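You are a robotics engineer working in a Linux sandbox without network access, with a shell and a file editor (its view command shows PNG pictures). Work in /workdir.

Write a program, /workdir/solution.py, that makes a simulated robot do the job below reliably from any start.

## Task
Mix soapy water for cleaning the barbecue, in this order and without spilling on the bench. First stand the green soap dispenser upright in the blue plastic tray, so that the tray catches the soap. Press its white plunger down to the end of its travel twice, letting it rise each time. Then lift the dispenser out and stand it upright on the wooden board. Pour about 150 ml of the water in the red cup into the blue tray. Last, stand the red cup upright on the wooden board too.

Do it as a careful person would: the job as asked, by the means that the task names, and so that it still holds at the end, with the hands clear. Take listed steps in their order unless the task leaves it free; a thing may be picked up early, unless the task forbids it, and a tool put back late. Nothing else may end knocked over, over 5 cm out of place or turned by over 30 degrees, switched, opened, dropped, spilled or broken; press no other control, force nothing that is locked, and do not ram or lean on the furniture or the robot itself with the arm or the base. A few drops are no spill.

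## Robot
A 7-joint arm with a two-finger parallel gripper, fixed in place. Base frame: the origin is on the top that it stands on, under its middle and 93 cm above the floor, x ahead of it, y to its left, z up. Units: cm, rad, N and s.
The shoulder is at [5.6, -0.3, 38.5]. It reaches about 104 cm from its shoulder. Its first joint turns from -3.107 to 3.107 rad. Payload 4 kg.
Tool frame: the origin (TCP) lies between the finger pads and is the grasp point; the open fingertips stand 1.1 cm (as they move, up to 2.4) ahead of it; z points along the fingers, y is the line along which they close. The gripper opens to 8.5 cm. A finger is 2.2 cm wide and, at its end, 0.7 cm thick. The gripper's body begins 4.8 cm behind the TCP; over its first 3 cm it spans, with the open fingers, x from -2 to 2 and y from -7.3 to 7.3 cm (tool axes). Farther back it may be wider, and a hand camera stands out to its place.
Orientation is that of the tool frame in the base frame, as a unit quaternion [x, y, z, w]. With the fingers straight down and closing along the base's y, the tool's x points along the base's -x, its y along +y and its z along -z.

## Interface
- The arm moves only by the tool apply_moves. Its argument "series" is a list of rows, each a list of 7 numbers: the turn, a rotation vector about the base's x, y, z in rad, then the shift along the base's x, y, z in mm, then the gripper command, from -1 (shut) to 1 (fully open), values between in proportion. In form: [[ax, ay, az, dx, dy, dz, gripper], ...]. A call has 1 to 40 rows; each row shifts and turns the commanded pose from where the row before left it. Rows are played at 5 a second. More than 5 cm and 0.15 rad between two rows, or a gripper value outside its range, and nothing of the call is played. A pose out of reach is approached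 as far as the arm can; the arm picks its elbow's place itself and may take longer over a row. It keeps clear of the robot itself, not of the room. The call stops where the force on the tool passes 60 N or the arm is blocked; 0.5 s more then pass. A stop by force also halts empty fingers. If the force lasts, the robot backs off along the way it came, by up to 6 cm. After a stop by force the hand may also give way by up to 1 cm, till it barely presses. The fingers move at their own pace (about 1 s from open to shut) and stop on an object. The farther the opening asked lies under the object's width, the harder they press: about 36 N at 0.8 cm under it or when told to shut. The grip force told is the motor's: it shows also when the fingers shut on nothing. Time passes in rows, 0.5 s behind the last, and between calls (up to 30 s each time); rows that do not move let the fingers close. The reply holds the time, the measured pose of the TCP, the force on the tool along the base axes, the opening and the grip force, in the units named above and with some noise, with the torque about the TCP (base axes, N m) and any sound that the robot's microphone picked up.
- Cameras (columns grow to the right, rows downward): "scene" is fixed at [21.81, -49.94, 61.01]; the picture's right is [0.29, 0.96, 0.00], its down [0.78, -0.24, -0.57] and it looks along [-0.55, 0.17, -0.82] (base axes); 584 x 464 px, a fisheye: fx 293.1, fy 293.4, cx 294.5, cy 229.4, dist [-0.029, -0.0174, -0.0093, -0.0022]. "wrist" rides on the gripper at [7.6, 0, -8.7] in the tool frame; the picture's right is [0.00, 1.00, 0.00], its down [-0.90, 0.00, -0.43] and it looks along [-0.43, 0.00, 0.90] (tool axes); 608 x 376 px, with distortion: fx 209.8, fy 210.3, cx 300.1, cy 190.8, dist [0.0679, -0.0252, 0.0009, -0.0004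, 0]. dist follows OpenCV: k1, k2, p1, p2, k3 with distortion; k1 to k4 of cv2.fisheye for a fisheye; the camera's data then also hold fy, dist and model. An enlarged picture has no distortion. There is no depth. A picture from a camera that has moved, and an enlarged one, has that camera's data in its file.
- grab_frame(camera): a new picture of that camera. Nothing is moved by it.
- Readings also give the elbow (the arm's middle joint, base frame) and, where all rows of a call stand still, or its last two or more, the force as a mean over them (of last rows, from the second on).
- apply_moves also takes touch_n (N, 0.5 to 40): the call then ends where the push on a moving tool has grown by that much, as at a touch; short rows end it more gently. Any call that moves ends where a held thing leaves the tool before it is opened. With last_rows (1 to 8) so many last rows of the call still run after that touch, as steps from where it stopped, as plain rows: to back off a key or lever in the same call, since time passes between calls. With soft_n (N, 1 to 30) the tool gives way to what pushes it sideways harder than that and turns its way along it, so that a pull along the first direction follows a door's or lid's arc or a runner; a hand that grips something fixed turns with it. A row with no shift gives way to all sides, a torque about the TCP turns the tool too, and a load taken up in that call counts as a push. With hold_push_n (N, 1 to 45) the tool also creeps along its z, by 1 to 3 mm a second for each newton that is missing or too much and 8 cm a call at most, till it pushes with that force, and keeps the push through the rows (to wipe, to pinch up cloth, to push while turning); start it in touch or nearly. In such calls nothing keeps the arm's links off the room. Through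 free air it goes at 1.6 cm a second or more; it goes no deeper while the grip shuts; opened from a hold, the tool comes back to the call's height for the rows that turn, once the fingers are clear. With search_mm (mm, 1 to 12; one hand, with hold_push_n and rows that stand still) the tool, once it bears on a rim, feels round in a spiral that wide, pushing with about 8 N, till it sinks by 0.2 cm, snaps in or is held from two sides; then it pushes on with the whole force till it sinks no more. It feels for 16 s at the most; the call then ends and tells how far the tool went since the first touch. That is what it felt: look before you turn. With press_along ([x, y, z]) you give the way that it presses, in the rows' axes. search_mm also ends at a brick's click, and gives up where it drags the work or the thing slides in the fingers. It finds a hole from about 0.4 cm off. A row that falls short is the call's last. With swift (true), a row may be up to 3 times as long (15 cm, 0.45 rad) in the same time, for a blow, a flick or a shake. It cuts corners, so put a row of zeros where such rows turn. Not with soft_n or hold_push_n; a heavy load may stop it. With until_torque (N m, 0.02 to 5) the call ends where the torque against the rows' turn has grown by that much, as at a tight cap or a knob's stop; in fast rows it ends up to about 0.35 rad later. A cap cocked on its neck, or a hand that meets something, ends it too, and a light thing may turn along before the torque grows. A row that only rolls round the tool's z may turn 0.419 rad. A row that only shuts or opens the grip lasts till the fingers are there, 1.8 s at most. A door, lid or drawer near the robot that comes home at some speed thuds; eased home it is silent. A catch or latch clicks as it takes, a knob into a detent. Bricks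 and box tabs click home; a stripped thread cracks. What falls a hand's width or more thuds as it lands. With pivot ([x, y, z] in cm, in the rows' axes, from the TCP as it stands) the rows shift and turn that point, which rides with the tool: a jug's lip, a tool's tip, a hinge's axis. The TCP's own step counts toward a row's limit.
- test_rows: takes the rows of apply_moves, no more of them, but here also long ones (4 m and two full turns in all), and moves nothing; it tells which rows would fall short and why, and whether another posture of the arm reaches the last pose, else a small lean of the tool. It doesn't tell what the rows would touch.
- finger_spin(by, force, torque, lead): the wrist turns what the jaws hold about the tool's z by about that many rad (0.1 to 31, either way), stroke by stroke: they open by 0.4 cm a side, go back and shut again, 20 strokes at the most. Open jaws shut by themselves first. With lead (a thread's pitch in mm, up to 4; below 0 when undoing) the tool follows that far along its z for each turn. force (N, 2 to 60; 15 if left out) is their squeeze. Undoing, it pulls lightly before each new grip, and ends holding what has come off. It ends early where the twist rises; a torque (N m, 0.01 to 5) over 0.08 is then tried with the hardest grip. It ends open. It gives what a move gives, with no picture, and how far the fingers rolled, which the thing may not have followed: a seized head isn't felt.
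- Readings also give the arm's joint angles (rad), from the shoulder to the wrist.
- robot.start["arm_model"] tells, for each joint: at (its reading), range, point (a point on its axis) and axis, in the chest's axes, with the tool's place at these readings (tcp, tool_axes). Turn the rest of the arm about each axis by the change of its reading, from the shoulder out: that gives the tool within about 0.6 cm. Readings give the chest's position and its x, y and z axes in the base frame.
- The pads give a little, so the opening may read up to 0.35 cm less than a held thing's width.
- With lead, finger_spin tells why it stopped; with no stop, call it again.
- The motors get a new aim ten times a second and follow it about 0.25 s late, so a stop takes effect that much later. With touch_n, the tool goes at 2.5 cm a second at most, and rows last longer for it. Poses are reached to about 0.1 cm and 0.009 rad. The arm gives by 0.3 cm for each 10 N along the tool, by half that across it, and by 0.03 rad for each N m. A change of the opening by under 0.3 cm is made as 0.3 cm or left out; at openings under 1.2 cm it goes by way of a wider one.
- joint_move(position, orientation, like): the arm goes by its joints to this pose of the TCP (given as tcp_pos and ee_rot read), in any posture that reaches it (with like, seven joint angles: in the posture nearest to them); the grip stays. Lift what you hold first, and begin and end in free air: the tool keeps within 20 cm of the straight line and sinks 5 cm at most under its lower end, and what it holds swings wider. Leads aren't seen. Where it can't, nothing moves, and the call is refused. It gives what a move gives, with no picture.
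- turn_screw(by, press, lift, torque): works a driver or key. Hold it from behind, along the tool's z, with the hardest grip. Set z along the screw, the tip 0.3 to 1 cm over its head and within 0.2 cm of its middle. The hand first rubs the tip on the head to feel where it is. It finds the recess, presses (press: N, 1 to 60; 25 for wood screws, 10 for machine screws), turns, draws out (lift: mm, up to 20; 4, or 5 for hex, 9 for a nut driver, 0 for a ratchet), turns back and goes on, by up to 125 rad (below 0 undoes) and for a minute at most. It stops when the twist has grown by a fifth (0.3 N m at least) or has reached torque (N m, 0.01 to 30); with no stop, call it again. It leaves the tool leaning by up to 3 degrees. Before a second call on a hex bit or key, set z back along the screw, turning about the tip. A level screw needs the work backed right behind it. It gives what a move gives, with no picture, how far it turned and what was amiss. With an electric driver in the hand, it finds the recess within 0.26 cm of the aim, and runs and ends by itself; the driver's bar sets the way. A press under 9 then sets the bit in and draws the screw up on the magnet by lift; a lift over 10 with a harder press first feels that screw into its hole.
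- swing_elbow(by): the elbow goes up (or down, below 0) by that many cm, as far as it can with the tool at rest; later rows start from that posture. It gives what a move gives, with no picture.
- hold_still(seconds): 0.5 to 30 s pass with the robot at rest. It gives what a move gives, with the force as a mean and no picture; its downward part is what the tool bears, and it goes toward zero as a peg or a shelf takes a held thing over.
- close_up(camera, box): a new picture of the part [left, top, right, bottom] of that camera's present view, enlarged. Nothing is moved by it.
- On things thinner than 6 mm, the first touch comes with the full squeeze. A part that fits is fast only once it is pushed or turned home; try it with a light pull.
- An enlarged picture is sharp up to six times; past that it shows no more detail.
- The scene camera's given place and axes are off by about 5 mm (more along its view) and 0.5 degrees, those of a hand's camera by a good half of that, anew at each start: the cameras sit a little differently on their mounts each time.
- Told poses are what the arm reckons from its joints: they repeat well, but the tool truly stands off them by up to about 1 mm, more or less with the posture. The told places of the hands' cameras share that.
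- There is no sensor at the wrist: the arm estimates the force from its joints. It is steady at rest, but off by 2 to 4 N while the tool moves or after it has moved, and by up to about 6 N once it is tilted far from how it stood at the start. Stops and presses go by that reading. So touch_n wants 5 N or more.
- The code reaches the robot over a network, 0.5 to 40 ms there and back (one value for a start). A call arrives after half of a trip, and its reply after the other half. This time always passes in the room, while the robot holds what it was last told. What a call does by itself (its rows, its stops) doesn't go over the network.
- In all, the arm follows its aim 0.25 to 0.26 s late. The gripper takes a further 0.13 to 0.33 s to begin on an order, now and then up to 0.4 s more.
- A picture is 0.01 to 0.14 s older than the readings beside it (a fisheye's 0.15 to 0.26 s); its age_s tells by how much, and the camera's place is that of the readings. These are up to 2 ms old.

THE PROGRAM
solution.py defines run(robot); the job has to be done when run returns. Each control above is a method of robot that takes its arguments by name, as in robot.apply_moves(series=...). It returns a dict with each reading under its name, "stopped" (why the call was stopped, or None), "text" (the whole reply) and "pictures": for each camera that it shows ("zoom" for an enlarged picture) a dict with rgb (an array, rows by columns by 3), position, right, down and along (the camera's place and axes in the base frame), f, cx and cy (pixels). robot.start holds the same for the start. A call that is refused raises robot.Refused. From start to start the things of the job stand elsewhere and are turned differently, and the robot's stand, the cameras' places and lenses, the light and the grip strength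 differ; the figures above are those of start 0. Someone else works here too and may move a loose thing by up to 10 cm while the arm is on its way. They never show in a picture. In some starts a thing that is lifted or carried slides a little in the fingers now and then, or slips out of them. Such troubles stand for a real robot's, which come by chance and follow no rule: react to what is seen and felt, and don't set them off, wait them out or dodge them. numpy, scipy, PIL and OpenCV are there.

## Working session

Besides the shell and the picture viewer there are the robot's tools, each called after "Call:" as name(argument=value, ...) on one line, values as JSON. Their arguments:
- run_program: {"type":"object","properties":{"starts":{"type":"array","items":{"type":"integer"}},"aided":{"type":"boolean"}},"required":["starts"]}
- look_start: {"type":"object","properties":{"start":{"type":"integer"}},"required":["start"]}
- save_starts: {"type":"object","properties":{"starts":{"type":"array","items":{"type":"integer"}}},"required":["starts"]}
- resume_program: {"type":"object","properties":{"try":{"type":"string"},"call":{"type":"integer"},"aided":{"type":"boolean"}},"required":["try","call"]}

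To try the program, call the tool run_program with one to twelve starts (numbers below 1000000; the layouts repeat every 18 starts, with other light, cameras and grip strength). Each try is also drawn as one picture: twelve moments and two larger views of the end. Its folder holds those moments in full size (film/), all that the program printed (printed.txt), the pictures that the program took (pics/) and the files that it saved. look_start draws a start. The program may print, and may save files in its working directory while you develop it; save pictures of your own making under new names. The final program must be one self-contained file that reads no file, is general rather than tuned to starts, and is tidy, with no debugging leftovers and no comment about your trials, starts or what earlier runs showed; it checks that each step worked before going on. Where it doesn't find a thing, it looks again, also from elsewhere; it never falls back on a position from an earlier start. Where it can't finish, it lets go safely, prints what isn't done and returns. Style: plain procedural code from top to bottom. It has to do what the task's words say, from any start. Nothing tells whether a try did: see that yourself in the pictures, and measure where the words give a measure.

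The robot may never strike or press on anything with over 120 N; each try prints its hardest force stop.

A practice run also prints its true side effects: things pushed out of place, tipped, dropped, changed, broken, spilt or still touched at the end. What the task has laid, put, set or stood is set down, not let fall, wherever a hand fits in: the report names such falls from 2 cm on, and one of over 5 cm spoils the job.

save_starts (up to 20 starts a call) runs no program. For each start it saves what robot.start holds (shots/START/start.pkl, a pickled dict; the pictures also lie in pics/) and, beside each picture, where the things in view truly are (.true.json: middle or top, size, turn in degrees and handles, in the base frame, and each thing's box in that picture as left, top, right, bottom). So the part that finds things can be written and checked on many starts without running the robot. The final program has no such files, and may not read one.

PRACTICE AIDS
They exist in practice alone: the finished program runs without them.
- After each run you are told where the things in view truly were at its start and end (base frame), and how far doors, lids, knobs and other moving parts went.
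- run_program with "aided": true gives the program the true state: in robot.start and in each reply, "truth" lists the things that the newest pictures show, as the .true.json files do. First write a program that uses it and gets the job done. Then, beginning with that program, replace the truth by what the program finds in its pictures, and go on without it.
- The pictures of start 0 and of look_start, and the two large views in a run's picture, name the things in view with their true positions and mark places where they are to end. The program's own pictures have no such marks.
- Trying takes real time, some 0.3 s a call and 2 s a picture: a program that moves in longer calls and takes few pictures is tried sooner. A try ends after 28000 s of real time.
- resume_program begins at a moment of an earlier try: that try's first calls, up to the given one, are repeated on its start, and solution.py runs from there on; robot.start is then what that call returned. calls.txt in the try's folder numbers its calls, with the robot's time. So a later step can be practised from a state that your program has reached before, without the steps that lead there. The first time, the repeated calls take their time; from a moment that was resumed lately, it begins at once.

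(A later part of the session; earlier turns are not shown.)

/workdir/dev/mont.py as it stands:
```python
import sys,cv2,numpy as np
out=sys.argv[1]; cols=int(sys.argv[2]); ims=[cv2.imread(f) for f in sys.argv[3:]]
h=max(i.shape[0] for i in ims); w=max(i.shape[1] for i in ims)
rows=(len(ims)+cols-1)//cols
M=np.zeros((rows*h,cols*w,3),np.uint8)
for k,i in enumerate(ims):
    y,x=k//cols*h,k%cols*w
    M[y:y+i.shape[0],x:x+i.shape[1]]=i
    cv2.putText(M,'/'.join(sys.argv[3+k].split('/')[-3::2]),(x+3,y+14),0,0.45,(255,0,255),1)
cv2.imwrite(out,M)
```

```bash
cd /workdir && ls runs/004_start17/pics runs/005_start17/pics runs/005_start35/pics | grep png | tr '\n' ' '; cat runs/005_start35/solution.py | tail -60; cat runs/005_start35/printed.txt | cut -c1-250 | head -60
```

```text
000_scene.png 000_wrist.png 004_wrist.png 005_zoom.png 007_wrist.png 008_zoom.png 011_wrist.png 012_zoom.png 014_wrist.png 015_zoom.png 017_wrist.png 018_zoom.png 023_wrist.png 031_wrist.png 032_zoom.png 038_wrist.png 039_zoom.png 048_wrist.png 055_wrist.png 060_wrist.png 073_wrist.png 000_scene.png 000_wrist.png 004_wrist.png 025_wrist.png 034_wrist.png 052_wrist.png 055_wrist.png 056_zoom.png 059_wrist.png 064_wrist.png 065_zoom.png 079_wrist.png 080_zoom.png 082_wrist.png 085_wrist.png 087_wrist.png 089_wrist.png 092_wrist.png 094_wrist.png 095_zoom.png 000_scene.png 000_wrist.png 004_wrist.png 025_wrist.png 033_wrist.png 051_wrist.png 055_wrist.png 056_zoom.png 058_wrist.png 063_wrist.png 064_zoom.png 078_wrist.png 079_zoom.png 082_wrist.png 084_wrist.png 086_wrist.png 089_wrist.png 091_wrist.png 094_wrist.png 095_zoom.png     t=truth(r,name); print('  ',tag,r['clock'],'rel',np.round(np.array(t['centre'])-r['tcp_pos'],2),'tilt',t['tilt'],'yaw',t['yaw'],'w',r['width'],r['grip_force'],r['wrist_force'],r['stopped'])
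    return t
def mv(robot,p,R,g=1,step=4.0,turn=0.12,**k):
    rows=rows_to(p,R,g,step,turn)
    for i in range(0,len(rows),40):
        r=note(robot.apply_moves(series=rows[i:i+40],**k),'move')
    return r
def run(robot):
    note(robot.start,'start'); DN='dish soap dispenser'; CN='plastic cup'
    rad=np.radians
    r=note(robot.joint_move(position=[55,0,35],orientation=Rot.from_matrix(tool_R(0,rad(40))).as_quat().tolist(),like=[0,0.2,0,2.3,0,-0.2,0]),'jm'); print(r['joint angles'],r['clock'])
    r=mv(robot,[72,0,25],tool_R(0,rad(30)))
    r=note(robot.grab_frame(camera='wrist'))
    D=np.array(truth(r,DN)['centre']); C=np.array(truth(r,CN)['centre']); T=np.array(truth(r,'blue plastic tray')['centre'])
    R=tool_R(0,rad(20))
    mv(robot,[D[0]-10,D[1],15],R); r=mv(robot,[D[0],D[1],13.2],R,step=1.5)
    r=note(robot.apply_moves(series=[[0,0,0,0,0,0,-1]]*3)); rel(r,DN,'neck')
    for p in ([D[0],D[1],14.2],[D[0],D[1],16],[D[0],D[1],21],[80,5,22],[70,8,22],[80,5,22],[90,0,22],[80,5,22],[70,8,22]):
        r=mv(robot,p,R,g=-1,step=2); t=rel(r,DN,'carry')
    R2=tool_R(rad(-29),rad(20))
    r=mv(robot,[T[0]+20,T[1],22],R2,g=-1,step=2); t=rel(r,DN,'carry')
    r=mv(robot,[T[0]+12,T[1]-18,22],R2,g=-1,step=2); t=rel(r,DN,'carry')
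    r=mv(robot,[T[0]-3,T[1],22],tool_R(rad(-29),rad(20)),g=-1,step=2); t=rel(r,DN,'carry'); print(r['joint angles'],r['tcp_pos'])
    r=note(robot.grab_frame(camera='wrist'))
    r=mv(robot,S['p']-[0,0,t['foot_top_z'][0]-1.2],S['R'],g=-1,step=2); t=rel(r,DN,'low')
    r=mv(robot,S['p']-[0,0,2],S['R'],g=-1,step=0.2,touch_n=6); t=rel(r,DN,'down'); print(t)
    r=note(robot.apply_moves(series=[[0,0,0,0,0,0,1]]*3)); t=rel(r,DN,'open'); print(t)
    D=np.array(t['centre']); R=S['R']
    mv(robot,S['p']-R[:,2]*7,R); mv(robot,S['p']+[0,0,8],R,g=-1)
    R=tool_R(rad(-20),rad(70)); tip=R[:,2]*2.3
    r=mv(robot,np.r_[D[:2],22]-tip,R,g=-1)
    r=note(robot.grab_frame(camera='wrist'))
    r=mv(robot,np.r_[D[:2],18.8]-tip,R,g=-1)
    for i in range(14):
        r=note(robot.apply_moves(series=[[0,0,0,0,0,-2,-1]]))
        print('press',r['tcp_pos'],r['wrist_force'],truth(r,'dish soap pump')['now'],truth(r,DN)['tilt'],r['text'].split('chest axes')[1][60:200].split('truth')[0])
        if r['wrist_force'][2]>32: break
    r=note(robot.grab_frame(camera='wrist'))
    r=mv(robot,np.r_[D[:2],22]-tip,R,g=-1); print(truth(r,'dish soap pump'))
    r=mv(robot,np.r_[D[:2],30]-tip,R,g=1)
    r=zoom(robot,np.r_[D[:2],0]+[6,0,0],60,'soap')
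    R=tool_R(rad(-8),rad(25))
    mv(robot,[75,-10,28],R)
    r=note(robot.grab_frame(camera='wrist')); C=np.array(truth(r,CN)['centre'])
    mv(robot,np.r_[C[:2],7]-R[:,2]*9,R); mv(robot,np.r_[C[:2],7],R,step=1.5)
    r=note(robot.apply_moves(series=[[0,0,0,0,0,0,-1]]*3)); rel(r,CN,'cup')
    r=zoom(robot,C+[0,0,3],130,'cup_held')
    for p in ([C[0],C[1],8],[C[0],C[1],10],[C[0],C[1],15],[80,-12,16],[70,-12,16],[80,-12,16],[90,-12,16],[80,-12,16],[70,-12,16]):
        r=mv(robot,p,R,g=-1,step=2); t=rel(r,CN,'carry')
    R=tool_R(rad(60),rad(25))
    r=mv(robot,[T[0]+4,T[1]-4,17],R,g=-1,step=2); t=rel(r,CN,'carry'); print(r['joint angles'])
    r=zoom(robot,np.array(t['centre'])+[0,0,3],130,'cup_held')
    for a in (30,50,60,70):
        r=mv(robot,[T[0]+4,T[1]-4,17-a/20],tool_R(rad(60),rad(25+a)),g=-1,turn=0.04); t=rel(r,CN,'pour %d'%a)
        r=note(robot.grab_frame(camera='wrist'))
    r=note(robot.hold_still(seconds=3)); t=rel(r,CN,'pour')
    r=note(robot.grab_frame(camera='wrist'))
    r=mv(robot,[T[0]+4,T[1]-4,17],R,g=-1,step=2); t=rel(r,CN,'back')
    r=zoom(robot,np.array(t['centre'])+[0,0,3],130,'cup_held')
    dump()
[0.009, 0.152, 0.014, 2.346, 0.023, -0.229, -0.023] 8.0
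   neck 15.0 rel [-0.01 -0.02 -6.73] tilt 0 yaw 119.0 w 3.13 34.6 [0.0, 0.0, -0.3] None
   carry 15.7 rel [-0.01  0.01 -6.69] tilt 1 yaw 120.0 w 3.13 35.1 [0.8, 1.3, -7.4] None
   carry 16.6 rel [-0.03  0.07 -6.68] tilt 0 yaw 120.0 w 3.13 34.4 [0.2, 0.3, -7.5] None
   carry 18.5 rel [-0.01  0.03 -6.71] tilt 0 yaw 120.0 w 3.13 34.3 [0.7, 0.1, -8.6] None
   carry 20.9 rel [-0.01  0.11 -6.69] tilt 1 yaw 119.0 w 3.13 34.3 [0.5, 0.6, -7.6] None
   carry 22.7 rel [ 0.02 -0.02 -6.72] tilt 0 yaw 120.0 w 3.13 34.3 [1.8, 1.1, -7.4] None
   carry 25.1 rel [-0.04  0.03 -6.66] tilt 0 yaw 120.0 w 3.13 34.7 [0.3, 1.0, -7.7] None
   carry 27.6 rel [-0.07  0.04 -6.74] tilt 0 yaw 120.0 w 3.13 34.4 [0.2, -0.1, -8.1] None
   carry 30.1 rel [ 0.02  0.05 -6.69] tilt 0 yaw 120.0 w 3.13 34.4 [0.7, 0.8, -6.6] None
   carry 31.8 rel [-0.04  0.02 -6.75] tilt 0 yaw 119.0 w 3.13 35.0 [0.8, 0.6, -7.1] None
   carry 33.3 rel [-0.05  0.01 -6.72] tilt 0 yaw 91.0 w 3.13 34.6 [-0.1, 0.4, -6.3] None
   carry 35.8 rel [-0.01 -0.01 -6.68] tilt 0 yaw 91.0 w 3.13 35.0 [-0.3, 0.6, -8.0] None
   carry 38.7 rel [-0.03  0.02 -6.67] tilt 0 yaw 91.0 w 3.13 34.6 [0.3, -0.5, -7.2] None
[0.738, 0.934, -0.164, 2.258, -1.342, -1.361, -0.016] [52.33, 10.38, 21.97]
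   low 40.1 rel [-0.11 -0.01 -6.73] tilt 1 yaw 91.0 w 3.13 34.8 [0.3, -0.6, -7.2] None
   down 42.0 rel [-0.03  0.   -6.73] tilt 0 yaw 91.0 w 3.13 34.6 [0.4, 0.1, -6.2] stopped in row 7: the force on the tool changed by as much as was asked; the commanded pose now lies on the row's line, as far along as the tool got
{'name': 'dish soap dispenser', 'centre': [52.3, 10.4, 7.0], 'size': [7.6, 7.6, 13.2], 'yaw': 91.0, 'tilt': 0, 'foot_top_z': [0.4, 13.7]}
   open 43.9 rel [-0.06  0.   -6.73] tilt 0 yaw 91.0 w 8.53 0.1 [0.1, 0.0, -2.5] None
{'name': 'dish soap dispenser', 'centre': [52.3, 10.4, 7.0], 'size': [7.6, 7.6, 13.2], 'yaw': 91.0, 'tilt': 0, 'foot_top_z': [0.4, 13.6]}
press [51.58, 10.7, 20.67] [1.1, 0.1, 0.5] -0.0 0 
press [51.65, 10.64, 20.55] [1.4, -0.4, 1.5] 0.08 0 
press [51.64, 10.65, 20.39] [1.6, 0.0, 2.3] 0.21 0 
press [51.62, 10.65, 20.23] [1.2, 0.3, 3.7] 0.37 0 
press [51.63, 10.65, 20.11] [1.3, 0.5, 5.0] 0.49 0 
press [51.65, 10.65, 19.96] [0.6, -0.1, 6.5] 0.64 0 
press [51.68, 10.69, 19.84] [0.2, -0.2, 7.5] 0.75 0 
press [51.64, 10.65, 19.69] [0.6, -0.5, 8.4] 0.88 0 
press [51.65, 10.68, 19.57] [0.3, -0.9, 9.5] 1.03 0 
press [51.63, 10.69, 19.43] [0.4, -1.4, 10.6] 1.14 0 
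press [51.65, 10.7, 19.27] [-0.8, -1.4, 12.6] 1.3 0 
press [51.67, 10.72, 19.26] [-2.1, -1.8, 17.1] 1.3 0 , 1.0]]
press [51.68, 10.73, 19.26] [-3.0, -2.3, 20.0] 1.3 0 , 1.0]]
press [51.73, 10.72, 19.27] [-4.2, -1.6, 22.9] 1.3 0 , 1.0]]
{'name': 'dish soap pump', 'centre': [53.6, 10.5, 16.9], 'handles': [[52.4, 10.5, 18.0]], 'moves': 'slides', 'axis': [0.0, 0.0, -1.0], 'now': -0.0, 'shut_open': [0.0, 1.3]}
   cup 69.3 rel [ 0.07  0.09 -2.07] tilt 0 yaw 130.0 w 7.03 34.5 [0.9, 1.0, -2.5] None
   carry 70.2 rel [ 0.15  0.09 -2.09] tilt 0 yaw 130.0 w 7.03 35.0 [0.3, -0.5, -5.4] None
   carry 71.1 rel [ 0.11  0.13 -2.11] tilt 1 yaw 130.0 w 7.03 34.2 [1.3, 0.3, -6.0] None
   carry 72.3 rel [ 0.05  0.07 -2.04] tilt 0 yaw 130.0 w 7.03 34.7 [0.1, -0.2, -4.2] None
   carry 74.4 rel [ 0.13  0.1  -2.06] tilt 0 yaw 130.0 w 7.03 34.0 [1.2, 0.6, -5.3] None
   carry 76.1 rel [ 0.13  0.03 -2.09] tilt 0 yaw 130.0 w 7.03 34.5 [0.3, 0.7, -4.2] None
   carry 77.8 rel [ 0.07  0.09 -2.12] tilt 0 yaw 130.0 w 7.03 34.3 [0.6, 0.4, -4.0] None
   carry 79.5 rel [ 0.16  0.06 -2.05] tilt 1 yaw 130.0 w 7.03 34.6 [-0.6, 0.6, -4.9] None
   carry 81.0 rel [ 0.13  0.05 -2.05] tilt 0 yaw 130.0 w 7.03 34.6 [0.4, 0.2, -4.9] None
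   carry 82.5 rel [ 0.13  0.04 -2.04] tilt 1 yaw 130.0 w 7.03 34.2 [1.0, 0.2, -4.7] None
   carry 85.3 rel [ 0.03  0.16 -2.1 ] tilt 0 yaw -162.0 w 7.03 34.6 [0.5, 2.4, -6.2] None
[-1.138, 1.618, -1.299, 1.862, 0.766, 0.337, 1.031]
   pour 30 88.6 rel [-0.45 -0.73 -1.83] tilt 30 yaw -166.0 w 7.03 34.2 [2.0, 1.4, -2.9] None
   pour 50 90.9 rel [-0.8  -1.3  -1.44] tilt 50 yaw -174.0 w 7.03 34.3 [0.1, 1.8, -1.9] None
   pour 60 92.5 rel [-0.94 -1.4  -1.16] tilt 60 yaw 179.0 w 7.03 34.1 [1.9, 0.2, -1.4] None
   pour 70 94.0 rel [-0.96 -1.6  -0.82] tilt 70 yaw 171.0 w 7.03 33.8 [1.9, -0.2, 0.8] None
   pour 97.5 rel [-0.97 -1.57 -0.84] tilt 69 yaw 171.0 w 7.03 33.7 [1.9, -0.3, 0.9] None
   back 101.0 rel [ 0.02  0.12 -2.03] tilt 1 yaw -162.0 w 7.03 33.4 [1.0, 2.0, -3.6] None
```

```bash
cd /workdir && python dev/mont.py /tmp/m.png 3 runs/005_start17/pics/{059_wrist,064_wrist,065_zoom,080_zoom,089_wrist,095_zoom}.png runs/005_start35/pics/{058_wrist,063_wrist,064_zoom,079_zoom,089_wrist,095_zoom}.png
```

```text
(no output)
```

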